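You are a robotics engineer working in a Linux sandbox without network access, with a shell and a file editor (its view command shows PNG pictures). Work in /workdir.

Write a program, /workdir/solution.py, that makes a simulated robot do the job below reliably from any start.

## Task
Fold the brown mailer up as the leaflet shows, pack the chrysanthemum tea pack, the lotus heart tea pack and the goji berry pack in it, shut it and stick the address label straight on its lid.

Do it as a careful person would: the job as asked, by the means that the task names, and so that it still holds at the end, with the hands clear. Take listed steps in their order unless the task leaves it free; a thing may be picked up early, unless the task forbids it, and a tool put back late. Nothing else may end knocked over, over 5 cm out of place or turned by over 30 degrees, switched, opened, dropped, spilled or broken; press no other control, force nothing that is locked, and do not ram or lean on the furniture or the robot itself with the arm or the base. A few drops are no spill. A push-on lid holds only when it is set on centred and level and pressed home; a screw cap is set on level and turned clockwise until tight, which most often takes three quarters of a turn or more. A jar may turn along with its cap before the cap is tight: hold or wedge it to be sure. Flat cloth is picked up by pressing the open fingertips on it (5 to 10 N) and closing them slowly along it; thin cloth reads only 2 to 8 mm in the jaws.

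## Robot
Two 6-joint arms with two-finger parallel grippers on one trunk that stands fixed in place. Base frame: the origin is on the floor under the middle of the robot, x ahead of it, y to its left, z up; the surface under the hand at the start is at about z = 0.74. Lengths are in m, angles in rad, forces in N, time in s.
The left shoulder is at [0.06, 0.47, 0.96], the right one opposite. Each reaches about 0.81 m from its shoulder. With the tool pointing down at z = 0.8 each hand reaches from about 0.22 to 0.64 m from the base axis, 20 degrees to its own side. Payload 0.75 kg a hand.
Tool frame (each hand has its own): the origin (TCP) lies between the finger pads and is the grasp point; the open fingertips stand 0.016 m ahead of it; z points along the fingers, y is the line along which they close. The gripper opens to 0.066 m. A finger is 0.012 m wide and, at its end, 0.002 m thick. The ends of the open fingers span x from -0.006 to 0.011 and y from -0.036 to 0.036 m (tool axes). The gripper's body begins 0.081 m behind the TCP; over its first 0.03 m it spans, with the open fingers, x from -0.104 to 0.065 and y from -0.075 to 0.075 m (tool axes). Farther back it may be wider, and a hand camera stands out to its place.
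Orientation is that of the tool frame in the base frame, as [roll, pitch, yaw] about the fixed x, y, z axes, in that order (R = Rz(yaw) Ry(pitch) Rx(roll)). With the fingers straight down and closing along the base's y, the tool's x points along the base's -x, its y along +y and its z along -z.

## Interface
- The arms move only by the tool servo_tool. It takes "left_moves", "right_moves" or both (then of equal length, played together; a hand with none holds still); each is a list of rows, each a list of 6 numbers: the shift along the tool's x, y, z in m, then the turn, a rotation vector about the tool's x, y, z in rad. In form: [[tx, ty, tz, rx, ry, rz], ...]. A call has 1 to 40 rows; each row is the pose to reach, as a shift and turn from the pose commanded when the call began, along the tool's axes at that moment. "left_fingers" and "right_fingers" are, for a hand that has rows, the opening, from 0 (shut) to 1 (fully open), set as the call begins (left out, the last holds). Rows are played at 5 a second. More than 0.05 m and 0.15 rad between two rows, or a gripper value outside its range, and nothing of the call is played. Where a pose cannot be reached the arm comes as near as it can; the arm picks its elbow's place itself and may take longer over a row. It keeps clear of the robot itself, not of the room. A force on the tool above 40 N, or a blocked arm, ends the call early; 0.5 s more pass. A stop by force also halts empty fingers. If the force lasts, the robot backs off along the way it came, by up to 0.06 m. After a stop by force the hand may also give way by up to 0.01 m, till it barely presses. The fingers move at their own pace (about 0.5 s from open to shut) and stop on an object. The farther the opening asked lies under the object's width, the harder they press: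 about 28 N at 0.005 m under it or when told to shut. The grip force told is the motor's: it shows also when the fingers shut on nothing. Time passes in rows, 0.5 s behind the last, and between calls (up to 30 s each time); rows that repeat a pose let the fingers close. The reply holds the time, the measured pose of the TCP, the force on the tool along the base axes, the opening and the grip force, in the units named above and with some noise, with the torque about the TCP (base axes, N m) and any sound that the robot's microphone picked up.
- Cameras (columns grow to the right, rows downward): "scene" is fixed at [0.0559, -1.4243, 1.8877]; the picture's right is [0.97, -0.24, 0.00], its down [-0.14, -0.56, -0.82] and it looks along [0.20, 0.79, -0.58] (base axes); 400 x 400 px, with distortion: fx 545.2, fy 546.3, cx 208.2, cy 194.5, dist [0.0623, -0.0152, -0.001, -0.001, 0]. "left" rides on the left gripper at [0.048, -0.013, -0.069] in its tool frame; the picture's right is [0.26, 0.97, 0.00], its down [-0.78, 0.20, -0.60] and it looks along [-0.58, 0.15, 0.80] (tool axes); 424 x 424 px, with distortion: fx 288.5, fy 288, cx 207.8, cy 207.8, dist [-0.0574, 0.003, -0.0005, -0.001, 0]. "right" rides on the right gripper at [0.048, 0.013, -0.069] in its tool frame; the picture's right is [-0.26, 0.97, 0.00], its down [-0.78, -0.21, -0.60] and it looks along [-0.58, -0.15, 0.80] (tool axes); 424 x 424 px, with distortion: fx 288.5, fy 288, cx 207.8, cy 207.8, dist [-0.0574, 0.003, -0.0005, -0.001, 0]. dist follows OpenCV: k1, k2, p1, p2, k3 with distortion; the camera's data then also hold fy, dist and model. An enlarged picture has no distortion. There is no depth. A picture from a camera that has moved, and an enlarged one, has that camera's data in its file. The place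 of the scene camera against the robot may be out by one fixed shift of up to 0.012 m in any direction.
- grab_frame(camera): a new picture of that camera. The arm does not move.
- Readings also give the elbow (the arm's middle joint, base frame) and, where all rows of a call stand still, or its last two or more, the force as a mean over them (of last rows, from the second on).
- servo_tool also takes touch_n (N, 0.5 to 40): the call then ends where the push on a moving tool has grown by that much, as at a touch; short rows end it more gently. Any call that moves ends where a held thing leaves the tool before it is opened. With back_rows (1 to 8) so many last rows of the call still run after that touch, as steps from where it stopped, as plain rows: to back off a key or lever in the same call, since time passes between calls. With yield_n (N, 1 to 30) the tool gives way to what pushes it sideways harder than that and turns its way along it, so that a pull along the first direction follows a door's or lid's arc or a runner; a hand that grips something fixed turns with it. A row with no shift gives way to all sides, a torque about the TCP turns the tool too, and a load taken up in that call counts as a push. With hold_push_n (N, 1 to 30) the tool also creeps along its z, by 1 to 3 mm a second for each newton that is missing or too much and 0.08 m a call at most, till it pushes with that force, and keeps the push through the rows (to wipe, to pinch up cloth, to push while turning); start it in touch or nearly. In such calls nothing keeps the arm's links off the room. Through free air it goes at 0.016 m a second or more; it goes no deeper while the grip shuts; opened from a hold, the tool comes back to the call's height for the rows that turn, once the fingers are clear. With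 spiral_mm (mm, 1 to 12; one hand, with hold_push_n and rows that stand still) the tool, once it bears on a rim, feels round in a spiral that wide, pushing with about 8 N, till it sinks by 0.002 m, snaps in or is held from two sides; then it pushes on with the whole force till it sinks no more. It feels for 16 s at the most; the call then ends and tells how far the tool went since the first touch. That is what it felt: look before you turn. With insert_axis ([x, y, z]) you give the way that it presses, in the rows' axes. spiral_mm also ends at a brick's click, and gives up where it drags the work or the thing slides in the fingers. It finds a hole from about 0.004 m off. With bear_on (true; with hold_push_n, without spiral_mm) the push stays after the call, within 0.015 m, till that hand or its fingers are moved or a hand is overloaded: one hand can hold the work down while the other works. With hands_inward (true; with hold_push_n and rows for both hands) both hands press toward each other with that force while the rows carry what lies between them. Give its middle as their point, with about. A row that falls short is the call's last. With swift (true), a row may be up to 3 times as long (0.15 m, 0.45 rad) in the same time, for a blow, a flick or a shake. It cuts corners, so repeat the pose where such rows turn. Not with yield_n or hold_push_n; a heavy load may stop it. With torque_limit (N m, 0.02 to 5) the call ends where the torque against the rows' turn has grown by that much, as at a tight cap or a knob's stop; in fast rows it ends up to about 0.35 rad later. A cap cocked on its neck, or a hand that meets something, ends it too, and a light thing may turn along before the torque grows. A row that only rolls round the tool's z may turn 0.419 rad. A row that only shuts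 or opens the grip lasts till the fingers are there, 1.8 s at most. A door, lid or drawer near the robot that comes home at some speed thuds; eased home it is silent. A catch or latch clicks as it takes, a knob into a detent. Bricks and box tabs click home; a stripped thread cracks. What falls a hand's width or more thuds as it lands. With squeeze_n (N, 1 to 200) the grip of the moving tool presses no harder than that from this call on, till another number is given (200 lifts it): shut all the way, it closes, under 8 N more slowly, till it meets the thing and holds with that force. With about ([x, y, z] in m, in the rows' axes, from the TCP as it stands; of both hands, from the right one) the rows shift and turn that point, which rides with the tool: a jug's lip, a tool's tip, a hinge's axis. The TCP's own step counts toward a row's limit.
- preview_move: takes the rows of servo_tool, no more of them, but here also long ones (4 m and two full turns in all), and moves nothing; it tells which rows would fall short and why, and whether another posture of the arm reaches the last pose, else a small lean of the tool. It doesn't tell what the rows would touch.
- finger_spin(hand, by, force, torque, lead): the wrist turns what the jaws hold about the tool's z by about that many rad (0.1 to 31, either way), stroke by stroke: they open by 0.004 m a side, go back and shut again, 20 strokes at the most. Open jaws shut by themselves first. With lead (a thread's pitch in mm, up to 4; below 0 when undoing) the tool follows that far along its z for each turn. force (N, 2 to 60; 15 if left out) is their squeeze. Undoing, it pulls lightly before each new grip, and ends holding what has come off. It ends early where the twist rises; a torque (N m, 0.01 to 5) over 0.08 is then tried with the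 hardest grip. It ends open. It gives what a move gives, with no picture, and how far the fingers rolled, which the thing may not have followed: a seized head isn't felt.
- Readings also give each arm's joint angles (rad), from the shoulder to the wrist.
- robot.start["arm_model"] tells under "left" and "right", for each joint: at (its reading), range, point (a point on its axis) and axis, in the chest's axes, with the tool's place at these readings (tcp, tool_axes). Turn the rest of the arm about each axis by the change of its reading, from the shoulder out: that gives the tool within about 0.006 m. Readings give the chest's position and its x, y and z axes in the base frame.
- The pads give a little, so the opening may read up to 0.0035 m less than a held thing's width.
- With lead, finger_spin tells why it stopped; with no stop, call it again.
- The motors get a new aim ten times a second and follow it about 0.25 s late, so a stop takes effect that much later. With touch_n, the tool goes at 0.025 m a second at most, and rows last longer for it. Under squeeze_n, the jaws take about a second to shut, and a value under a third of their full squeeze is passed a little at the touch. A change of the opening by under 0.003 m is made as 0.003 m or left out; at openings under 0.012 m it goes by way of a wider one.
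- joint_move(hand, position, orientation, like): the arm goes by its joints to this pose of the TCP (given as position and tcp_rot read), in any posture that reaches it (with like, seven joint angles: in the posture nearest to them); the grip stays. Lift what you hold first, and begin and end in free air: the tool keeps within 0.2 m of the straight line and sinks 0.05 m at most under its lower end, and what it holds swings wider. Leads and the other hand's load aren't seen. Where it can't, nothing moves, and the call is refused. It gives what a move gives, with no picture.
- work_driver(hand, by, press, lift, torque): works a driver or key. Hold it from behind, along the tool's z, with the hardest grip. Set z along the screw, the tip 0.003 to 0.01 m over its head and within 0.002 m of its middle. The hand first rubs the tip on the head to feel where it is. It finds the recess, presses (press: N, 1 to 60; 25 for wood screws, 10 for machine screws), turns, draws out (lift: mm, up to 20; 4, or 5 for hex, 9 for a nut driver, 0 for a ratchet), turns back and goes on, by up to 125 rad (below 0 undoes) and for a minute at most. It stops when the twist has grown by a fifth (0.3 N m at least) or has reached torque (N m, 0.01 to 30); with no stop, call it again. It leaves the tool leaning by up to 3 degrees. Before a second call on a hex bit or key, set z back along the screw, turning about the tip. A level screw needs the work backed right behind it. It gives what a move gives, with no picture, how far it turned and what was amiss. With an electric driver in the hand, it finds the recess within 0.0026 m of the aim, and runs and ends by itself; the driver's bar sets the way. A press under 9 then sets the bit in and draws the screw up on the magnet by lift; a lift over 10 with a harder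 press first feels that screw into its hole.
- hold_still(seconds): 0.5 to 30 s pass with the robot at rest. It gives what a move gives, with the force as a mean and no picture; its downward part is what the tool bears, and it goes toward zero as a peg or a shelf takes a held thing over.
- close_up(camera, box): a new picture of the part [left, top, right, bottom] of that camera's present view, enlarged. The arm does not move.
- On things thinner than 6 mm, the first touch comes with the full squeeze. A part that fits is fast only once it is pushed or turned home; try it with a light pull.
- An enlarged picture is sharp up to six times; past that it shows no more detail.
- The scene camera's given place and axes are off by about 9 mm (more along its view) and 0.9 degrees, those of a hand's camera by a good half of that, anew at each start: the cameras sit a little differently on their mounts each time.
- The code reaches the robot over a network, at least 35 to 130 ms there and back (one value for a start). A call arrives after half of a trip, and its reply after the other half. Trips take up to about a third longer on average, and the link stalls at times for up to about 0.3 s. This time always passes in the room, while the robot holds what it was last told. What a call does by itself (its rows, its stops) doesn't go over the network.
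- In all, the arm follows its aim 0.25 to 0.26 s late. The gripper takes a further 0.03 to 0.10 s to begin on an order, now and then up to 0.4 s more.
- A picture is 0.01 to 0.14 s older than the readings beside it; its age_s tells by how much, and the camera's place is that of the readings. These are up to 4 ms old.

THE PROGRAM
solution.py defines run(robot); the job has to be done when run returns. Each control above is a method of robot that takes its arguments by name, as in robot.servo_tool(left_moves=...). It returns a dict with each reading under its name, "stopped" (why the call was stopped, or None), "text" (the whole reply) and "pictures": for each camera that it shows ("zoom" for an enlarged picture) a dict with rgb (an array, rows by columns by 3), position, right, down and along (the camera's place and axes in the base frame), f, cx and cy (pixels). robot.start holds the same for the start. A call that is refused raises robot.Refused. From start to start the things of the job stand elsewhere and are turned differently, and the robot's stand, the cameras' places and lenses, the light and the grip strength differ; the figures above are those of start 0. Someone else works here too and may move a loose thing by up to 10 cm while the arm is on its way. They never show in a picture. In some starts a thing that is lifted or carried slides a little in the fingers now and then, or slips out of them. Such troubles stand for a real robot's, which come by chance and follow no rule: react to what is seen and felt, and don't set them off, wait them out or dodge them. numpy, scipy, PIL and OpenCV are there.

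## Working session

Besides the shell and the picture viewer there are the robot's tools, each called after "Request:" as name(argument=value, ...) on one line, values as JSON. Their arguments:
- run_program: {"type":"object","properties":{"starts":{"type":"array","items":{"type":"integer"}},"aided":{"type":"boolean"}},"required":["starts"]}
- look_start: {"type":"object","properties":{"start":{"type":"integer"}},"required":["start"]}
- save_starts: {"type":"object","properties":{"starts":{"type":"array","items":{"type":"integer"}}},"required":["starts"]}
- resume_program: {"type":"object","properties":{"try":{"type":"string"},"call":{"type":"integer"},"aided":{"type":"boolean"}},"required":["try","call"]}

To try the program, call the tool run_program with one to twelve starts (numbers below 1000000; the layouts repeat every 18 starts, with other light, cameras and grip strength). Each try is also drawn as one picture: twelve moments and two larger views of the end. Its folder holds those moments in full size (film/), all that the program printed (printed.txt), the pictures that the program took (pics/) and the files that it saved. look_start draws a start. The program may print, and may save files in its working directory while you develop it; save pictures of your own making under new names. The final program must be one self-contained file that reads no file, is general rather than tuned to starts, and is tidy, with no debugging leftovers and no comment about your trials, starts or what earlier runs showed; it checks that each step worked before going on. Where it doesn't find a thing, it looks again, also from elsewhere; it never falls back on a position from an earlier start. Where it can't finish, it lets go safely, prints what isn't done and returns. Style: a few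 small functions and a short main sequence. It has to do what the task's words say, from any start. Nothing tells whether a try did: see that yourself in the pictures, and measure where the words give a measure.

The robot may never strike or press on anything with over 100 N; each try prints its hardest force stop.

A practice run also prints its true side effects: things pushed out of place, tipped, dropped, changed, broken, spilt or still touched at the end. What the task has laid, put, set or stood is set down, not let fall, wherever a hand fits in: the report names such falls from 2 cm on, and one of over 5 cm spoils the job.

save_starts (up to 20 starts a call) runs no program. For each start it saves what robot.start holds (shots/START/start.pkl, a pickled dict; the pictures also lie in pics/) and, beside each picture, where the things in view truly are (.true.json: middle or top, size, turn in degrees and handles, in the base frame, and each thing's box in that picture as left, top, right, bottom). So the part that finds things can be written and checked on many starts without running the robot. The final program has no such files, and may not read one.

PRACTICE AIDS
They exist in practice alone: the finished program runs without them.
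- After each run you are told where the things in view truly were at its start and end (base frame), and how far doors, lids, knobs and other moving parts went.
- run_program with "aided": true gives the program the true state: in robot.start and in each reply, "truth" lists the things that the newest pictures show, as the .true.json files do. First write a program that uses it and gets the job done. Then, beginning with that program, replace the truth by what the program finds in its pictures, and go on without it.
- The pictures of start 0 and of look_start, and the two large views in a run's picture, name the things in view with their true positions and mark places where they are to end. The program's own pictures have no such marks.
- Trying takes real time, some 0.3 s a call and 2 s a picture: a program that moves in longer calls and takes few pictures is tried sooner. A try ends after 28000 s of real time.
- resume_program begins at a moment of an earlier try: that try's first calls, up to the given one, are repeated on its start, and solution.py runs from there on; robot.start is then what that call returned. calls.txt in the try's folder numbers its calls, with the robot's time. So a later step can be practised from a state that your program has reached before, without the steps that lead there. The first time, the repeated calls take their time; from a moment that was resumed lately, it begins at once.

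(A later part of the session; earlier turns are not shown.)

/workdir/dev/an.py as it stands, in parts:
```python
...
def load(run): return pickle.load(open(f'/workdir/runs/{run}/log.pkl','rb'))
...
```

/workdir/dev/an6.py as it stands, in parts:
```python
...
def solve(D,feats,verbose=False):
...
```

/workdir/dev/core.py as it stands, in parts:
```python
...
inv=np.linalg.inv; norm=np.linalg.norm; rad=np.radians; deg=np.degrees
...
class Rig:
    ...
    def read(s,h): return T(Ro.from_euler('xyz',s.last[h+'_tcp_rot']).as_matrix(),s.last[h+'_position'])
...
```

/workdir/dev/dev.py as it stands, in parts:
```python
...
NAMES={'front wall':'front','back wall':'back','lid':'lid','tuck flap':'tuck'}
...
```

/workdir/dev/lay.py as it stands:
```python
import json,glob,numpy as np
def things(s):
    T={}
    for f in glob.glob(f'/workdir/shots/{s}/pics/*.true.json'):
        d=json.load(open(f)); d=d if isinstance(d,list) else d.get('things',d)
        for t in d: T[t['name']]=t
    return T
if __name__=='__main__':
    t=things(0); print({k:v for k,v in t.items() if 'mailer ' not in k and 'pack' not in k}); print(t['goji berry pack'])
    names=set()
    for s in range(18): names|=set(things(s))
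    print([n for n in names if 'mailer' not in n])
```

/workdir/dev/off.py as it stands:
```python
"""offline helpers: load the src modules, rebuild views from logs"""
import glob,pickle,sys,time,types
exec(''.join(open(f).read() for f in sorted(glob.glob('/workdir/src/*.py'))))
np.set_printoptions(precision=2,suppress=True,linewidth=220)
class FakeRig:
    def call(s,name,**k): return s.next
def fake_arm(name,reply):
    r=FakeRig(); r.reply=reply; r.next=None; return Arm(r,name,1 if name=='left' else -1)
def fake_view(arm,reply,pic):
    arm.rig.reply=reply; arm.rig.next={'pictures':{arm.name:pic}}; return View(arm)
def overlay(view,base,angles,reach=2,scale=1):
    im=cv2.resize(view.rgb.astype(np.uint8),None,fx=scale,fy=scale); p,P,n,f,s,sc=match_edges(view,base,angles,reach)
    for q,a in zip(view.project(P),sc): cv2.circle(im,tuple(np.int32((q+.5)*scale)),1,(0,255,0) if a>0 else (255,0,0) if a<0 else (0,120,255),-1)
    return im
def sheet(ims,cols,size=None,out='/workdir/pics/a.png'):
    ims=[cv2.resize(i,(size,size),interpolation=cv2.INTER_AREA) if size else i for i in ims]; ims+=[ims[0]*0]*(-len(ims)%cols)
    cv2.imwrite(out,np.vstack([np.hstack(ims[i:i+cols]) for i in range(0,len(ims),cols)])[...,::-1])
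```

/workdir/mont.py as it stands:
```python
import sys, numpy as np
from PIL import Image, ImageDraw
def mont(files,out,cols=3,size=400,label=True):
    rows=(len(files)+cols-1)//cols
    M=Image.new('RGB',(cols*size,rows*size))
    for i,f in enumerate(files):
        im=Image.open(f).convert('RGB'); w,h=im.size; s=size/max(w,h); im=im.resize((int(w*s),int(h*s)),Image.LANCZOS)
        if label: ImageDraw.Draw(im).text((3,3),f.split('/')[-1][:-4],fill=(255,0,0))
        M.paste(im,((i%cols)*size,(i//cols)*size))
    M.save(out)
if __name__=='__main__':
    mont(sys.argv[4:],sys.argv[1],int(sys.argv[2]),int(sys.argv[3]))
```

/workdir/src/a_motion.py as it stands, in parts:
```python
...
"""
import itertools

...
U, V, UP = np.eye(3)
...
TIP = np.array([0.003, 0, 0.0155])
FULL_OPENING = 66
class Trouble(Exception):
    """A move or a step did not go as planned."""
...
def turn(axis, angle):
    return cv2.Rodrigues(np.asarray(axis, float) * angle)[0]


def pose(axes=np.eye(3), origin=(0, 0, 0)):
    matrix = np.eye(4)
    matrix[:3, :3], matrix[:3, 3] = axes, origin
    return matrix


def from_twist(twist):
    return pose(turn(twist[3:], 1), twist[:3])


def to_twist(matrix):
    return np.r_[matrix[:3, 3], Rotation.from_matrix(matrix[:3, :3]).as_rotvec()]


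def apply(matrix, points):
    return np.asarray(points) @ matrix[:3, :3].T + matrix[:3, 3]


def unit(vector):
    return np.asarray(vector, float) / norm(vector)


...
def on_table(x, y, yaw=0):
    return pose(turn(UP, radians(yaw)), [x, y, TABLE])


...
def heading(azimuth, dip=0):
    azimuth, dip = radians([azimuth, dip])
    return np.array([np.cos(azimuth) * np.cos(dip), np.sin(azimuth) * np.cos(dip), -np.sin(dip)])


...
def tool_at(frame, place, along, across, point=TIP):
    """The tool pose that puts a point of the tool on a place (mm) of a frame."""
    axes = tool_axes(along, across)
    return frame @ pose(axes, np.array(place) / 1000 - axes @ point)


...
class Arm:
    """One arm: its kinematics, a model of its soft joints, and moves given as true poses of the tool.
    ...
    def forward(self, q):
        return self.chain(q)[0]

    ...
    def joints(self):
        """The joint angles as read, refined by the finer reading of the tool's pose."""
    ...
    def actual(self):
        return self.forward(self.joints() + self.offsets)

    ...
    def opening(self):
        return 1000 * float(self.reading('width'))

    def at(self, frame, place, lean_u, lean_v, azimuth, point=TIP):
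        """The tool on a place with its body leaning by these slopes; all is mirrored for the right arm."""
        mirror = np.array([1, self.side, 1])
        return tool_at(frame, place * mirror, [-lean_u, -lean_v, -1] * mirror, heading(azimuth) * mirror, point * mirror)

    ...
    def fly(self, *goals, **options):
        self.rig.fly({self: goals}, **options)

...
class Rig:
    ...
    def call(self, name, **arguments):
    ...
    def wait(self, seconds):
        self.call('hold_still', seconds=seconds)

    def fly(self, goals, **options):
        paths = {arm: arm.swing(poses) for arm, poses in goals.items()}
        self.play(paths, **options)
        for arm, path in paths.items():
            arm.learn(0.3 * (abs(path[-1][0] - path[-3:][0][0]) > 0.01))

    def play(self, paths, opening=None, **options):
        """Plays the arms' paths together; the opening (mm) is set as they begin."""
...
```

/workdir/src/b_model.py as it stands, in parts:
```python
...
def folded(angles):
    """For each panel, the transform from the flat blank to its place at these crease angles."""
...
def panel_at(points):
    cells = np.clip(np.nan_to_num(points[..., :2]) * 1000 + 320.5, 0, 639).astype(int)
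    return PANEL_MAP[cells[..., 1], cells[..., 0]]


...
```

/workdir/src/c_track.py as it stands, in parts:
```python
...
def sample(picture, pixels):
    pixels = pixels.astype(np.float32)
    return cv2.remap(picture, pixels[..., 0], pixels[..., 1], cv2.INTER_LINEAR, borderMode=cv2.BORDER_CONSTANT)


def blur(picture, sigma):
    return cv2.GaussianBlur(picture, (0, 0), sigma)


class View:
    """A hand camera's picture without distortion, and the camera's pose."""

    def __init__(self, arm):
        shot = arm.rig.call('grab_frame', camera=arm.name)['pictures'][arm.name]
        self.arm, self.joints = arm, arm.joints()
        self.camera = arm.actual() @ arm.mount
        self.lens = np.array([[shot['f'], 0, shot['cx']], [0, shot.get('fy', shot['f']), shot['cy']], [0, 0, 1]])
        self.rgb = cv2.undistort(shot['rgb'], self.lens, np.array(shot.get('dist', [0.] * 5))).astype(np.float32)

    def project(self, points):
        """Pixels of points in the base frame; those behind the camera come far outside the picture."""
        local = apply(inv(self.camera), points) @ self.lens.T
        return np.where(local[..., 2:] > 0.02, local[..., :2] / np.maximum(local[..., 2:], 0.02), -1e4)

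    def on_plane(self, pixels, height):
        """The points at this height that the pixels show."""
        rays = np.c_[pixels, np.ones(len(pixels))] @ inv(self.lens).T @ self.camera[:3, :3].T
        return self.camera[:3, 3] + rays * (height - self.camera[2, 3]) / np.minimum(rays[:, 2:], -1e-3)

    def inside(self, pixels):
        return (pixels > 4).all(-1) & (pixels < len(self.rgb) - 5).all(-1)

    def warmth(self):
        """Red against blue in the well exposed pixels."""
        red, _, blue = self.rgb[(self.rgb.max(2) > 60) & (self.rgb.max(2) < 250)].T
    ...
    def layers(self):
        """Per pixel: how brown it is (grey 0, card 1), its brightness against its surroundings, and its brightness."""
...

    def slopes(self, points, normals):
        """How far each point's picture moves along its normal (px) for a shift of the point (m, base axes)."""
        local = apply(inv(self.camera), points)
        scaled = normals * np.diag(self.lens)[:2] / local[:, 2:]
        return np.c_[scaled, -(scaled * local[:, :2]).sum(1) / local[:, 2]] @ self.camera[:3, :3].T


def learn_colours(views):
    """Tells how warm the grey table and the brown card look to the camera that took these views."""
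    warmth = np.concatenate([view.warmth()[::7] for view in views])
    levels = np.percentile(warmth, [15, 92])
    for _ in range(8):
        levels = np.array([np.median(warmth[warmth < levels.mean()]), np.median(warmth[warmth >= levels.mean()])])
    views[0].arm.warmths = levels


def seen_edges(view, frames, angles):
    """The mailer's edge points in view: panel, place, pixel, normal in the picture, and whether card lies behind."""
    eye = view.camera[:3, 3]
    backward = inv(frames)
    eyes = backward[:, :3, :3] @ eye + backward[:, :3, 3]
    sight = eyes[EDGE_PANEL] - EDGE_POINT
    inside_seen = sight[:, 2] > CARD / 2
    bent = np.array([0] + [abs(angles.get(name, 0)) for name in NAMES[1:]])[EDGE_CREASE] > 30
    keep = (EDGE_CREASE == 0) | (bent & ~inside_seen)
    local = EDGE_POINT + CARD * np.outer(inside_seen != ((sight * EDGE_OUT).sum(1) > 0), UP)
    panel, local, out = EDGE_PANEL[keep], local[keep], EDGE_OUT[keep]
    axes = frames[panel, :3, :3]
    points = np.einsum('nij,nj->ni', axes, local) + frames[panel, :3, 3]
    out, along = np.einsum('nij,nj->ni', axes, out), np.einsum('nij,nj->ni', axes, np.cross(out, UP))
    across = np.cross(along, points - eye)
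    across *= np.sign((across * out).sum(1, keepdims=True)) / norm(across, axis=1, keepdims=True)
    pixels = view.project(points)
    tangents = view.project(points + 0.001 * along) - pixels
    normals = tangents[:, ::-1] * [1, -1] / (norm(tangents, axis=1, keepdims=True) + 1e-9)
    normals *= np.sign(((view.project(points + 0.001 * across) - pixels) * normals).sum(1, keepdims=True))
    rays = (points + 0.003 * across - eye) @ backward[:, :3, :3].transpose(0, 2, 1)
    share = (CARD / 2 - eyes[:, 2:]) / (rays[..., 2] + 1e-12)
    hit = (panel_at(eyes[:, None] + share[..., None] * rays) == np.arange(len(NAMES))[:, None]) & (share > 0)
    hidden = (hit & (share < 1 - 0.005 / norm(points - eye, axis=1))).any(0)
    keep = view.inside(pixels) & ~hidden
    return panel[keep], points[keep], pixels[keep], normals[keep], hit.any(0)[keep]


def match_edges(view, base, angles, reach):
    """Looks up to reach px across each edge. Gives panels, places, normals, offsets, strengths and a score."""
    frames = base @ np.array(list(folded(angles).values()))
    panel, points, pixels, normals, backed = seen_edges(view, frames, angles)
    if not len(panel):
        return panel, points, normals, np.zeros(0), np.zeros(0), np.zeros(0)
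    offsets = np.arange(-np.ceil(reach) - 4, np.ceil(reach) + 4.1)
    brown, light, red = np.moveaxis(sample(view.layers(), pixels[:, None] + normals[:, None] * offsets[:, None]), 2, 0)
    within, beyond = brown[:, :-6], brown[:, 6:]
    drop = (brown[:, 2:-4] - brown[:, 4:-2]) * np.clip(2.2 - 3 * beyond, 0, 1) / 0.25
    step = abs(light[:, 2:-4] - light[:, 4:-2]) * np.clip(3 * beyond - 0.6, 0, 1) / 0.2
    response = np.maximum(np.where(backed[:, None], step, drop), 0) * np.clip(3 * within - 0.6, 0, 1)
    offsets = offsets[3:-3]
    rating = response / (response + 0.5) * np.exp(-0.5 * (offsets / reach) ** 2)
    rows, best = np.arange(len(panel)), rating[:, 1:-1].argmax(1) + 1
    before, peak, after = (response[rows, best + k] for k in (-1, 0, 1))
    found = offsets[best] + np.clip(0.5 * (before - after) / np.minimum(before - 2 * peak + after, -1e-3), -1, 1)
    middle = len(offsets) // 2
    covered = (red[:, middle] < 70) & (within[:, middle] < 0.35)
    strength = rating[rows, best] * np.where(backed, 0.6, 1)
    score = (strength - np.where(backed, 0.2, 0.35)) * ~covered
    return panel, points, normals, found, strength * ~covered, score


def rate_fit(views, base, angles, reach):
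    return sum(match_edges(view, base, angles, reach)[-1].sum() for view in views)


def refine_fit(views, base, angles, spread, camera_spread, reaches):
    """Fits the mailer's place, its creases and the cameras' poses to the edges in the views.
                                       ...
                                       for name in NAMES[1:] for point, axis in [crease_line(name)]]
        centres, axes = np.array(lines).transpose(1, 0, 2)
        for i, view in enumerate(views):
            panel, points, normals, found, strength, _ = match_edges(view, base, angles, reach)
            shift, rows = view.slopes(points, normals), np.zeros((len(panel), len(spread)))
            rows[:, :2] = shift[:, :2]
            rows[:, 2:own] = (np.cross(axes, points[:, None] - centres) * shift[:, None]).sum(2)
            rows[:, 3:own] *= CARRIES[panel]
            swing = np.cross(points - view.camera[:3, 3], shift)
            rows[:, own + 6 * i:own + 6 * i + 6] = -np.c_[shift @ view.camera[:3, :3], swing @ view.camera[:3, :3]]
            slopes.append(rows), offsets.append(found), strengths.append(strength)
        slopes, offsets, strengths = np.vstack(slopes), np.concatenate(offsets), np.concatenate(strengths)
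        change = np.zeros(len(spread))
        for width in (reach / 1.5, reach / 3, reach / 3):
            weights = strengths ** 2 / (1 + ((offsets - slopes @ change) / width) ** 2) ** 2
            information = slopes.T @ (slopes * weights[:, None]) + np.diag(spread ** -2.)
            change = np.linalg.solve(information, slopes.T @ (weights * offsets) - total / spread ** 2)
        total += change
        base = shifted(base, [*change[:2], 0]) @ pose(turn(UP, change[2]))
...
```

View /workdir/pics/a.png

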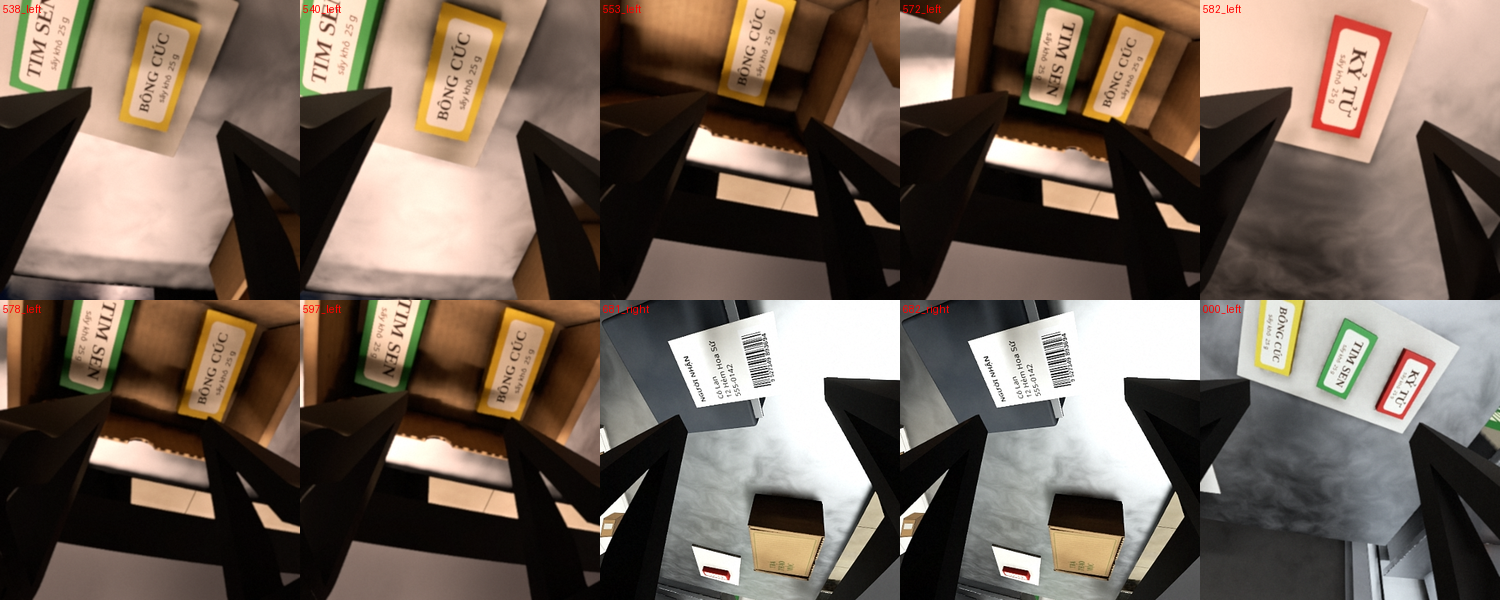

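```bash
cd /workdir; python3 - <<'E'
s=open('src/c_track.py').read()
a=s.index('class View:'); b=s.index('    def project(')
s=s[:a]+'''def hand_parts(opening):
    """Corners (m, tool frame) of convex pieces that make up a hand: the two fingers first."""
    def corners(*ranges):
        return np.array(list(itertools.product(*ranges))) / 1000

    half = opening / 2
    fingers = [np.vstack([corners((-2, 8), (k * half, k * (half + 2)), (15.5,)),
                          corners((-23, 19), (k * (half + 5), k * (half + 27)), (-42,))]) for k in (1, -1)]
    return fingers + [corners((-28, 25), (-75, 75), (-111, -60)), corners((-40, 35), (-38, 38), (-215, -111)),
                      corners((-104, -28), (-24, 24), (-135, -85)), corners((25, 66), (-28, 28), (-95, -66))]


class View:
    """A hand camera's picture without distortion, the camera's pose, and where the hands don't hide the scene."""

    def __init__(self, arm):
        shot = arm.rig.call('grab_frame', camera=arm.name)['pictures'][arm.name]
        self.arm, self.joints = arm, arm.joints()
        self.camera = arm.actual() @ arm.mount
        self.lens = np.array([[shot['f'], 0, shot['cx']], [0, shot.get('fy', shot['f']), shot['cy']], [0, 0, 1]])
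        self.rgb = cv2.undistort(shot['rgb'], self.lens, np.array(shot.get('dist', [0.] * 5))).astype(np.float32)
        self.layers = None
        clear = np.zeros(self.rgb.shape[:2], np.float32)
        clear[2:-2, 2:-2] = 1
        for hand, count in ((arm, 2), (arm.other, None)):
            for part in hand_parts(hand.opening())[:count]:
                pixels = self.project(apply(hand.actual(), part))
                if abs(pixels).max() < 5000:
                    cv2.fillConvexPoly(clear, cv2.convexHull(np.int32(pixels)), 0)
        self.clear = cv2.erode(clear, np.ones((5, 5)))

'''+s[b:]
a=s.index('    def on_plane('); b=s.index('    def slopes(')
s=s[:a]+'''    def balanced(self):
        """Red, green and blue with the camera's colour cast taken out."""
        return np.moveaxis(np.minimum(blur(self.rgb, 0.6) / self.arm.grey, 255), 2, 0)

    def prepare(self):
        """Sets the layers: how brown a pixel is (grey 0, card 1), its log brightness, and whether it tells anything."""
        red, green, blue = self.balanced()
        brown = (red - blue) / ((blur(red, 2.5) + 12) * self.arm.brown)
        self.layers = np.dstack([np.clip(brown, -0.2, 1.4), np.log(green + 15), self.clear]).astype(np.float32)
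        return self

'''+s[b:]
a=s.index('def learn_colours'); b=s.index('def seen_edges')
s=s[:a]+'''def learn_colours(arm, views):
    """Learns how the grey table and the brown card look to an arm's camera."""
    pixels = np.concatenate([view.rgb[view.clear > 0][::7] for view in views])
    pixels = pixels[(pixels.max(1) > 60) & (pixels.max(1) < 250)] + 5
    coolness = pixels[:, 2] / pixels[:, 0]
    card, grey = np.percentile(coolness, [8, 85])
    for _ in range(8):
        cool = coolness > (card + grey) / 2
        card, grey = np.median(coolness[~cool]), np.median(coolness[cool])
    cast = np.median(pixels[cool] / pixels[cool, :1], axis=0)
    arm.grey, arm.brown = cast / cast.max(), 1 - card / grey


'''+s[b:]
a=s.index("    rays = (points + 0.003"); b=s.index('def rate_fit')
s=s[:a]+'''    rays = (points + 0.003 * across - eye) @ backward[:, :3, :3].transpose(0, 2, 1)
    share = (CARD / 2 - eyes[:, 2:]) / (rays[..., 2] + 1e-12)
    hit = (panel_at(eyes[:, None] + share[..., None] * rays) == np.arange(len(NAMES))[:, None]) & (share > 0)
    depth = (CARD / 2 - backward[:, 2, :3] @ points.T - backward[:, 2, 3:]) * np.sign(eyes[:, 2:])
    backed, keep = hit.any(0), (pixels > 0).all(1) & (pixels < len(view.rgb)).all(1) & ~(hit & (depth > 0.0017)).any(0)
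    points += axes[:, :, 2] * (backed * (CARD / 2 - local[:, 2]))[:, None]
    return panel[keep], points[keep], view.project(points[keep]), normals[keep], backed[keep]


def match_edges(view, base, angles, reach):
    """Looks up to reach px across each edge. Gives panels, places, normals, offsets, strengths and scores."""
    frames = base @ np.array(list(folded(angles).values()))
    panel, points, pixels, normals, backed = seen_edges(view, frames, angles)
    if not len(panel):
        return panel, points, normals, np.zeros(0), np.zeros(0), np.zeros(0)
    offsets = np.arange(-np.ceil(reach) - 4, np.ceil(reach) + 4.1)
    brown, light, clear = np.moveaxis(sample(view.layers, pixels[:, None] + normals[:, None] * offsets[:, None]), 2, 0)
    within, beyond = brown[:, :-6], brown[:, 6:]
    drop = (brown[:, 2:-4] - brown[:, 4:-2]) * np.clip(2.2 - 3 * beyond, 0, 1) / 0.25
    step = abs(light[:, 2:-4] - light[:, 4:-2]) * np.clip(3 * beyond - 0.6, 0, 1) / 0.2
    response = np.maximum(np.where(backed[:, None], step, drop), 0) * np.clip(3 * within - 0.6, 0, 1) * clear[:, 3:-3]
    offsets = offsets[3:-3]
    rating = response / (response + 0.5) * np.exp(-0.5 * (offsets / reach) ** 2)
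    rows, best = np.arange(len(panel)), rating[:, 1:-1].argmax(1) + 1
    before, peak, after = (response[rows, best + k] for k in (-1, 0, 1))
    found = offsets[best] + np.clip(0.5 * (before - after) / np.minimum(before - 2 * peak + after, -1e-3), -1, 1)
    middle = len(offsets) // 2
    telling = (clear[:, middle + 3] > 0.5) & (light[:, [middle, middle + 6]].max(1) > np.log(42))
    strength = rating[rows, best] * np.where(backed, 0.6, 1) * telling
    return panel, points, normals, found, strength, strength - np.where(backed, 0.2, 0.35) * telling


'''+s[b:]
s+='''

class Mailer:
    """What is known of the mailer: its place and the angles of its creases."""

    def __init__(self, rig, place):
        self.rig, self.place, self.angles = rig, place, dict.fromkeys(NAMES[1:], 0.)
        self.play = dict.fromkeys(NAMES[1:], 0.5)

    def __getitem__(self, name):
        return self.angles[name]

    def know(self, angles, play):
        """Takes these angles as given, and notes by how many degrees they may change from one look to the next."""
        self.angles.update(angles)
        self.play.update(dict.fromkeys(angles, play))

    def squared(self):
        return on_table(*self.place[:2, 3])

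    def park(self, *arms):
        """Flies the hands, or both, to where they are clear of the mailer and their cameras see it."""
        goals = {arm: [arm.at(self.squared(), [-100, 170, 200], -0.2, 0.25, 135)] for arm in arms or self.rig.arms}
        self.rig.fly(goals, opening=FULL_OPENING, squeeze_n=200)

    def views(self, arms, second):
        """Pictures from the parked hands, and if wanted from a second place beside the mailer."""
        views = []
        if second:
            self.rig.fly({arm: [arm.at(self.squared(), [5, 250, 160], 0, 0, 80)] for arm in arms})
            views += [View(arm).prepare() for arm in arms]
            self.park(*arms)
        return views + [View(arm).prepare() for arm in arms]

    def fit(self, views, places, guesses):
        """The best fit from all these places and guessed angles: how well it fits, the place and the angles."""
        starts = [(place, {**self.angles, **dict(zip(guesses, angles))})
                  for place in places for angles in itertools.product(*guesses.values())]
        starts.sort(key=lambda start: -rate_fit(views, *start, 6).sum())
        spread = np.r_[0.01, 0.01, 0.1, radians([8 if name in guesses else self.play[name] for name in NAMES[1:]])]
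        fits = []
        for start in starts[:10]:
            own = [copy.copy(view) for view in views]
            place, angles, _ = refine_fit(own, *start, spread, [0.001] * 3 + [0.004] * 3, [9, 7, 5, 4, 3, 2, 2])
            scores = rate_fit(own, place, angles, 2)
            fits.append((scores.sum(), scores.sum() / max(50, np.count_nonzero(scores)), place, angles))
        return max(fits, key=lambda fit: fit[0])[1:]

    def look(self, *arms, guesses={}):
        """Brings the place and the angles up to date. guesses holds likely angles for creases that were worked on."""
        arms = arms or self.rig.arms
        self.park(*arms)
        views = self.views(arms, bool(guesses))
        quality, place, angles = self.fit(views, [self.place], guesses)
        if quality < 0.12:
            views += self.views(arms, not guesses)
            steps = np.arange(-0.1, 0.11, 0.02)
            places = [self.place @ pose(turn(UP, yaw), [x, y, 0]) for x in steps for y in steps for yaw in steps * 5]
            likely = {name: [np.median(angles)] for name, angles in guesses.items()}
            quality, place, angles = self.fit(views, [self.fit(views, places, likely)[1]], guesses)
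        if quality < 0.08:
            raise Trouble('the mailer is not to be made out')
        self.place, self.angles = place, angles
        return place
'''
s=s.replace("    return sum(match_edges(view, base, angles, reach)[-1].sum() for view in views)","    return np.concatenate([match_edges(view, base, angles, reach)[-1] for view in views])")
open('src/c_track.py','w').write(s)
s=open('src/a_motion.py').read().replace("import itertools","import copy\nimport itertools"); open('src/a_motion.py','w').write(s)
E
cat > src/d_find.py <<'E'


# ---------------------------------------------------------------- finding things

PACKS = {'chrysanthemum': lambda red, green, blue: np.minimum(red, green) - blue,
         'lotus heart': lambda red, green, blue: 1.3 * (green - np.maximum(red, blue)),
         'goji berry': lambda red, green, blue: red - np.maximum(green, blue)}
PACK_HEIGHT, BOARD_HEIGHT, FEEDER_HEIGHT = 17, 8, 75


def grid(half, cell):
    """u and v (mm) over a square round the origin."""
    steps = np.arange(-int(half / cell), int(half / cell) + 1) * cell
    return np.meshgrid(steps, steps)


def find_pattern(views, layer, pattern, frame, reach, yaws, cell):
    """Finds a flat thing in the plane of a frame, up to reach mm from its origin and turned by one of the yaws.

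    layer gives a picture for each view. pattern is the thing's half size and a function of u and v that is above 0
    where that picture is to be bright and below 0 where dark. Gives the thing's frame and the contrast found.
    """
    size, weights = pattern
    u, v = grid(reach + size, cell)
    points = apply(frame, np.dstack([u, v, 0 * u]) / 1000)
    total, count = np.zeros(u.shape, np.float32), np.zeros(u.shape, np.float32)
    for view in views:
        pixels = view.project(points)
        clear = sample(view.clear, pixels)
        total, count = total + clear * sample(np.float32(layer(view)), pixels), count + clear
    seen = np.minimum(count, 1)
    plan = total / np.maximum(count, 1)
    u, v = grid(size, cell)
    best = (-1, frame)
    for yaw in yaws:
        axes = turn(UP, radians(yaw))
        template = np.float32(weights(axes[0, 0] * u + axes[1, 0] * v, axes[0, 1] * u + axes[1, 1] * v))
        contrast = 0
        for sign in (1, -1):
            part = np.maximum(sign * template, 0) / np.maximum(sign * template, 0).sum()
            share = cv2.matchTemplate(seen, part, cv2.TM_CCORR)
            contrast = contrast + sign * cv2.matchTemplate(plan, part, cv2.TM_CCORR) / np.maximum(share, 0.05)
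        contrast = contrast * np.clip(share / 0.6, 0, 1)
        _, peak, _, corner = cv2.minMaxLoc(contrast)
        if peak > best[0]:
            shift = (np.array(corner) - (len(contrast) - 1) / 2) * cell / 1000
            best = (peak, frame @ pose(axes, [*shift, 0]))
    return best[1], best[0]


def oblong(u, v, half_u, half_v):
    """1 inside an oblong round the origin and 0 outside, with a soft border."""
    return np.clip(0.5 + np.minimum(half_u - abs(u), half_v - abs(v)) / 2, 0, 1)


def blank_pattern(u, v):
    card = np.float32(panel_at(np.dstack([u, v]) / 1000) >= 0)
    return 2 * card - cv2.dilate(card, np.ones((15, 15)))


def pack_pattern(u, v):
    return 2 * oblong(u, v, 45, 22.5) - oblong(u, v, 50, 27.5) - 2 * oblong(u, v, 38, 16.5) + oblong(u, v, 33, 11.5)


def feeder_pattern(u, v):
    return (2 * oblong(u, v, 42.5, 30) - oblong(u - 30, v, 55, 45)) * (u > -9)


def label_pattern(u, v):
    return 2 * oblong(u, v, 42.5, 30) - oblong(u, v, 48.5, 36) - oblong(u, v, 37.5, 25)


def search(views, layer, pattern, frame, reach, swing):
    """find_pattern, coarsely over the whole reach and swing, then finely."""
    rough, _ = find_pattern(views, layer, pattern, frame, reach, np.arange(-swing, swing + 1, 6), 3)
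    return find_pattern(views, layer, pattern, rough, 6, np.arange(-6, 6.1, 0.5), 1)


def find_pack(views, name, frame, reach):
    """The frame on the top of a pack that lies in the plane of the frame, or None."""
    def layer(view):
        colours = view.balanced()
        return np.clip(PACKS[name](*colours) / (colours.max(0) + 15), 0, 1)

    top, contrast = search(views, layer, (58, pack_pattern), frame, reach, 90)
    return top if contrast > 0.17 else None


def find_label(views, frame, reach):
    """The frame of the label on its feeder, with u away from its free end, or None."""
    def layer(view):
        return np.log(view.rgb.min(2) + 20)

    label, contrast = search(views, layer, (98, feeder_pattern), frame, reach, 180)
    return label if contrast > 0.5 else None


# ---------------------------------------------------------------- calibration

CALIBRATION_POSES = [((300, 140, 280), -150, 68, 180), ((340, 170, 170), -140, 45, 180), ((380, 170, 170), -160, 45, 90),
                     ((290, 290, 150), -90, 48, 120), ((350, 130, 190), -80, 80, 150), ((330, 150, 180), 10, 52, 30)]


def fit_mount(arm, views):
    """The camera's pose on the hand, from the outline of the open fingers, and its information matrix."""
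    view, shares, lines = copy.copy(views[0]), np.linspace(0.12, 0.9, 10)[:, None], []
    picture = blur(np.mean([view.rgb.mean(2) for view in views], 0).astype(np.float32), 0.7)
    for k in (1, -1):
        y = k * arm.opening() / 2000
        for start, way in (([0.008, y + k * 0.002], [0.00693, k * 0.01547, -0.035]), ([0.008, y], [-0.0098, 0, 0]),
                           ([-0.0018, y], [-0.01456, k * 0.00404, -0.04])):
            lines.append((np.r_[start, TIP[2]] + shares * way, np.array([0.003, y + k * 0.003, 0])))
    points, twist = np.vstack([line for line, _ in lines]), np.zeros(6)
    prior = np.diag(np.array([0.005] * 3 + [0.012] * 3) ** -2.)
    for reach in (45, 30, 20, 12, 6, 4, 3):
        view.camera, normals = arm.mount @ from_twist(twist), []
        for line, middle in lines:
            ends = view.project(line[[0, -1]])
            normal = unit((ends[1] - ends[0])[::-1] * [1, -1])
            normals += [normal * np.sign(normal @ (ends[0] - view.project(middle)))] * len(line)
        pixels, normals, offsets = view.project(points), np.array(normals), np.arange(-reach, reach + 0.1, 0.25)
        profile = sample(picture, pixels[:, None] + normals[:, None] * offsets[:, None])
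        rise = (profile[:, 8:] - profile[:, :-8]) * (profile[:, :-8] < 90)
        found, usable = offsets[4:-4][rise.argmax(1)], (rise.max(1) > 15) & (pixels > 3).all(1) & (pixels < len(picture) - 4).all(1)
        slopes, change = view.camera_slopes(points, view.slopes(points, normals)), np.zeros(6)
        for _ in range(5):
            weights = usable / (1 + ((found - slopes @ change) * 5 / reach) ** 2) / (1 + reach / 5) ** 2
            information = slopes.T @ (slopes * weights[:, None])
            change = np.linalg.solve(information + prior, slopes.T @ (weights * found) - prior @ twist)
        twist += change
    return arm.mount @ from_twist(twist), information


def fit_camera(view, blank):
    """The camera's pose against the flat blank and its information matrix, or None if the outline doesn't fit."""
    steps, trials = np.arange(-0.12, 0.121, 0.03), []
    for twist in itertools.product([0], [0], [0], steps, steps, steps[2::2][:3]):
        trials.append(copy.copy(view))
        trials[-1].camera = view.camera @ from_twist(np.array(twist))
    trials.sort(key=lambda trial: -rate_fit([trial], blank, {}, 9).sum())
    fits = []
    for trial in trials[:4]:
        information = refine_fit([trial], blank, {}, np.full(len(NAMES) + 2, 1e-6), [0.012] * 3 + [0.06] * 3,
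                                 [14, 12, 10, 8, 6, 4, 3, 2, 2])[2]
        fits.append((rate_fit([trial], blank, {}, 1.5), inv(blank) @ trial.camera, information[-6:, -6:]))
    scores, camera, information = max(fits, key=lambda fit: fit[0].sum())
    return (camera, information) if (scores > 0).sum() > max(45, 2 * (scores < 0).sum()) else None


def solve_calibration(arms, views, mounts, blank):
    """Sets each arm's joint offsets and camera mount so that all views agree on the blank, and gives its place."""
    fits = [(view, *fit) for view in views for fit in [fit_camera(view, blank)] if fit]
    if any(sum(view.arm is arm for view, _, _ in fits) < 2 for arm in arms):
        return None

    def unpack(x):
        own = dict(zip(arms, x[3:].reshape(2, 12)))
        return blank @ pose(turn(UP, x[2]), [*x[:2], 0]), {arm: (own[arm][:6], arm.mount @ from_twist(own[arm][6:])) for arm in arms}

    def errors(x):
        place, own = unpack(x)
        cameras = [inv(camera) @ inv(place) @ view.arm.forward(view.joints + own[view.arm][0]) @ own[view.arm][1]
                   for view, camera, _ in fits]
        return np.array([to_twist(error) for error in cameras + [inv(mounts[arm][0]) @ own[arm][1] for arm in arms]])

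    weights = np.array([inv(0.15 * inv(information) + np.diag([2e-7] * 3 + [2e-6] * 3)) for _, _, information in fits]
                       + [mounts[arm][1] for arm in arms])
    prior = np.diag(np.r_[0.05, 0.05, 0.2, np.tile([15, 5, 8, 25, 40, 20, 5, 5, 5, 12, 12, 12], 2) / 1000] ** -2.)
    x = np.zeros(27)
    for iteration in range(7):
        error = errors(x)
        slopes = np.stack([errors(x + 1e-5 * step) - error for step in np.eye(27)], 2) / 1e-5
        misfit = np.einsum('ni,nij,nj->n', error, weights, error) * (iteration > 1)
        weighted = slopes.transpose(0, 2, 1) @ weights / (1 + misfit / 15)[:, None, None]
        x -= np.linalg.solve(prior + (weighted @ slopes).sum(0), prior @ x + np.einsum('nki,ni->k', weighted, error))
    place, own = unpack(x)
    for arm in arms:
        arm.offsets, arm.mount = own[arm]
    return place


def calibrate(rig):
    """Looks at the blank from several poses, finds it, and learns from it where the hands and cameras truly are."""
    views = []
    for lift in (0, 40):
        for place, azimuth, dip, across in CALIBRATION_POSES:
            rig.fly({arm: [tool_at(on_table(0, 0), np.multiply(place, [1, arm.side, 1]) + lift * UP,
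                                   heading(arm.side * azimuth, dip), heading(arm.side * across), np.zeros(3))]
                     for arm in rig.arms}, opening=FULL_OPENING)
            rig.wait(0.5)
            views += [View(arm) for arm in rig.arms]
        mounts = {}
        for arm in rig.arms:
            own = [view for view in views if view.arm is arm]
            learn_colours(arm, own)
            mounts[arm] = fit_mount(arm, [view.prepare() for view in own])
        blank, contrast = find_pattern(views, lambda view: np.clip(view.layers[..., 0], 0, 1) * (view.rgb[..., 0] > 45),
                                       (345, blank_pattern), on_table(0.33, 0), 250, range(-180, 180, 3), 5)
        place = solve_calibration(rig.arms, views, mounts, blank) if contrast > 0.2 else None
        if place is not None:
            return Mailer(rig, place)
    raise Trouble('the flat mailer was not found')
E
python3 - <<'E'
s=open('/workdir/src/c_track.py').read()
s=s.replace('''@ self.camera[:3, :3].T


def learn''','''@ self.camera[:3, :3].T

    def camera_slopes(self, points, slopes):
        """The same for a twist of the camera."""
        return -np.c_[slopes @ self.camera[:3, :3], np.cross(points - self.camera[:3, 3], slopes) @ self.camera[:3, :3]]


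def learn''')
a=s.index("            swing = np.cross"); b=s.index("            slopes.append(rows)")
s=s[:a]+"            rows[:, own + 6 * i:own + 6 * i + 6] = view.camera_slopes(points, shift)\n"+s[b:]
open('/workdir/src/c_track.py','w').write(s)
s=open('/workdir/dev/off.py').read()
s=s.replace("def fake_view",'''def fake_rig(reply):
    r=FakeRig(); r.reply=reply; r.next=None; r.arms=r.left,r.right=Arm(r,'left',1),Arm(r,'right',-1); r.left.other,r.right.other=r.right,r.left; return r
def fake_view''')
open('/workdir/dev/off.py','w').write(s)
E
ls -d runs/*start{4,5,16,21,39} | tr '\n' ' '; cat > dev/p1.py <<'E'
from off import *
from lay import things
for d in sorted(glob.glob('../runs/0[01]*')):
    try: L=pickle.load(open(d+'/log.pkl','rb'))
    except Exception: continue
    G=[(k['camera'],r) for n,k,r in L[1:28] if n=='grab_frame' and k['camera']!='scene' and 'state' in r]
    if len(G)<12 or L[0][2]['clock']>0: continue
    rig=fake_rig(L[0][2]); A={a.name:a for a in rig.arms}; V_=[fake_view(A[h],r['state'],r['pictures'][h]) for h,r in G[:12]]; t=time.time(); mounts={}
    for a in rig.arms: own=[v for v in V_ if v.arm is a]; learn_colours(a,own); mounts[a]=fit_mount(a,[v.prepare() for v in own])
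    B,c=find_pattern(V_, lambda view: np.clip(view.layers[..., 0], 0, 1) * (view.rgb[..., 0] > 45),(345, blank_pattern), on_table(0.33, 0), 250, range(-180, 180, 3), 5)
    m=things(int(d.split('start')[1])%18)['brown mailer']; B0=on_table(*m['centre'][:2],m['yaw']+90); t1=time.time()-t
    P=solve_calibration(rig.arms,V_,mounts,B); print(d,round(t1,1),round(time.time()-t,1),round(c,2),to_twist(inv(B0)@B)[[0,1,5]]*1000,to_twist(inv(B0)@P)[[0,1,5]]*1000,[a.offsets*1000 for a in rig.arms],[round(a.brown,2) for a in rig.arms])
    try: c=pickle.load(open(d+'/mark_cal.pkl','rb')); print('     old',to_twist(inv(B0)@c['B'])[[0,1,5]]*1000,[c['off'][h]*1000 for h in A])
    except Exception: pass
E
cd dev; python3 p1.py
```

```text
runs/002_start4 runs/003_start4 runs/005_start16 runs/007_start5 runs/010_start21 runs/010_start39 runs/012_start21 runs/012_start39 runs/013_start21 runs/013_start39 runs/056_start4 runs/056_start5 Traceback (most recent call last):
  File "/workdir/dev/p1.py", line 12, in <module>
    P=solve_calibration(rig.arms,V_,mounts,B); print(d,round(t1,1),round(time.time()-t,1),round(c,2),to_twist(inv(B0)@B)[[0,1,5]]*1000,to_twist(inv(B0)@P)[[0,1,5]]*1000,[a.offsets*1000 for a in rig.arms],[round(a.brown,2) for a in rig.arms])
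                                                                                                                                                ~~~~~~~^~
ValueError: matmul: Input operand 1 does not have enough dimensions (has 0, gufunc core with signature (n?,k),(k,m?)->(n?,m?) requires 1)
```

```bash
cd /workdir/dev; sed -i 's/P=solve_calibration(rig.arms,V_,mounts,B); print(/P=solve_calibration(rig.arms,V_,mounts,B); P=B0 if P is None else P; print(/' p1.py; python3 p1.py 2>&1 | cut -c1-260
```

```text
../runs/007_start3 1.3 6.3 0.38 [-12.69  -4.9  -34.91] [0. 0. 0.] [array([0., 0., 0., 0., 0., 0.]), array([0., 0., 0., 0., 0., 0.])] [np.float32(0.31), np.float32(0.31)]
../runs/007_start5 1.3 6.9 0.35 [ 263.    243.   2146.75] [0. 0. 0.] [array([0., 0., 0., 0., 0., 0.]), array([0., 0., 0., 0., 0., 0.])] [np.float32(0.07), np.float32(0.67)]
../runs/008_start3 1.3 9.0 0.59 [-2.71 -4.2  17.45] [ 6.44  5.59 19.25] [array([ -7.59,   3.35,  -5.29, -11.78,   3.77,  17.36]), array([  5.64,   5.18,  -1.44,  21.59, -64.3 ,  -5.44])] [np.float32(0.32), np.float32(0.31)]
     old [ 5.66  3.71 21.5 ] [array([-7.16,  2.14, -5.17, -8.4 ,  4.05, 19.5 ]), array([  5.73,   2.58,  -0.21,  19.83, -61.09,  -6.59])]
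../runs/010_start21 1.3 9.0 0.59 [ -2.36  -9.19 -34.91] [ 7.5   4.02 19.97] [array([-11.28,   6.05,  -8.17,  -9.02,   3.68,  14.17]), array([  1.39,   4.02,  -0.3 ,  20.54, -64.19, -10.69])] [np.float32(0.32), np.float32(0.32)]
     old [ 5.73  3.73 21.07] [array([-7.46,  2.95, -6.49, -8.33,  5.21, 18.43]), array([  5.89,   1.14,   0.35,  19.83, -61.62,  -6.42])]
../runs/010_start3 1.3 8.8 0.58 [-2.71 -4.2  17.45] [ 6.89  5.48 19.35] [array([ -9.3 ,   3.48,  -5.94, -11.01,   3.24,  16.35]), array([  4.45,   5.73,  -2.63,  21.41, -63.08,  -7.3 ])] [np.float32(0.32), np.float32(0.32)]
     old [ 6.02  3.61 20.21] [array([-7.48,  3.69, -7.3 , -8.82,  4.2 , 18.19]), array([  5.32,   2.59,  -0.34,  19.58, -60.68,  -6.19])]
../runs/010_start39 1.3 8.6 0.6 [-2.36 -9.19 17.45] [ 7.29  4.27 21.24] [array([-10.9 ,   4.6 ,  -5.98,  -8.78,   2.83,  15.5 ]), array([  2.09,   6.72,  -3.85,  20.54, -61.17, -11.37])] [np.float32(0.28), np.float32(0.24)]
     old [ 5.32  3.58 21.69] [array([-6.36,  1.96, -4.84, -7.96,  3.94, 18.55]), array([  6.27,   2.07,  -0.33,  19.44, -59.99,  -7.54])]
../runs/013_start21 1.3 8.8 0.59 [ -2.36  -9.19 -34.91] [ 7.47  4.4  20.37] [array([-11.6 ,   4.57,  -6.14,  -8.93,   1.91,  15.21]), array([  1.51,   4.85,  -1.7 ,  21.15, -62.95, -10.87])] [np.float32(0.32), np.float32(0.32)]
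     old [ 5.63  3.84 21.63] [array([-7.3 ,  1.58, -4.72, -8.03,  3.57, 18.79]), array([  5.93,   1.7 ,  -0.34,  19.63, -60.75,  -6.62])]
../runs/013_start3 1.4 9.0 0.58 [-3.06  0.79 17.45] [ 7.13  5.54 19.82] [array([ -8.97,   3.62,  -6.28, -11.23,   3.65,  17.27]), array([  3.9 ,   5.82,  -2.84,  21.59, -63.3 ,  -7.98])] [np.float32(0.32), np.float32(0.32)]
     old [ 6.07  3.65 21.04] [array([-7.22,  3.16, -6.58, -8.5 ,  3.82, 19.41]), array([  5.05,   2.57,  -0.49,  20.  , -60.7 ,  -7.12])]
../runs/013_start39 1.4 9.0 0.6 [-2.36 -9.19 17.45] [ 7.16  4.18 20.97] [array([-10.43,   4.64,  -6.12,  -8.79,   3.07,  16.01]), array([  2.53,   6.53,  -3.44,  20.8 , -61.24,  -9.87])] [np.float32(0.28), np.float32(0.24)]
     old [ 5.36  3.67 21.47] [array([-6.31,  2.06, -5.14, -7.83,  4.43, 18.84]), array([  6.45,   2.42,  -0.42,  20.  , -60.13,  -7.17])]
```

```bash
cd /workdir; python3 mont.py pics/a.png 9 170 $(for n in $(seq 0 17); do echo shots/$n/pics/000_left.png shots/$n/pics/000_right.png; done) $(ls runs/007_start5/pics/*_left.png | sed -n '2p;4p;6p;8p') $(ls runs/007_start5/pics/*_right.png | sed -n '2p;4p;6p;8p')
```

```text
(no output)
```

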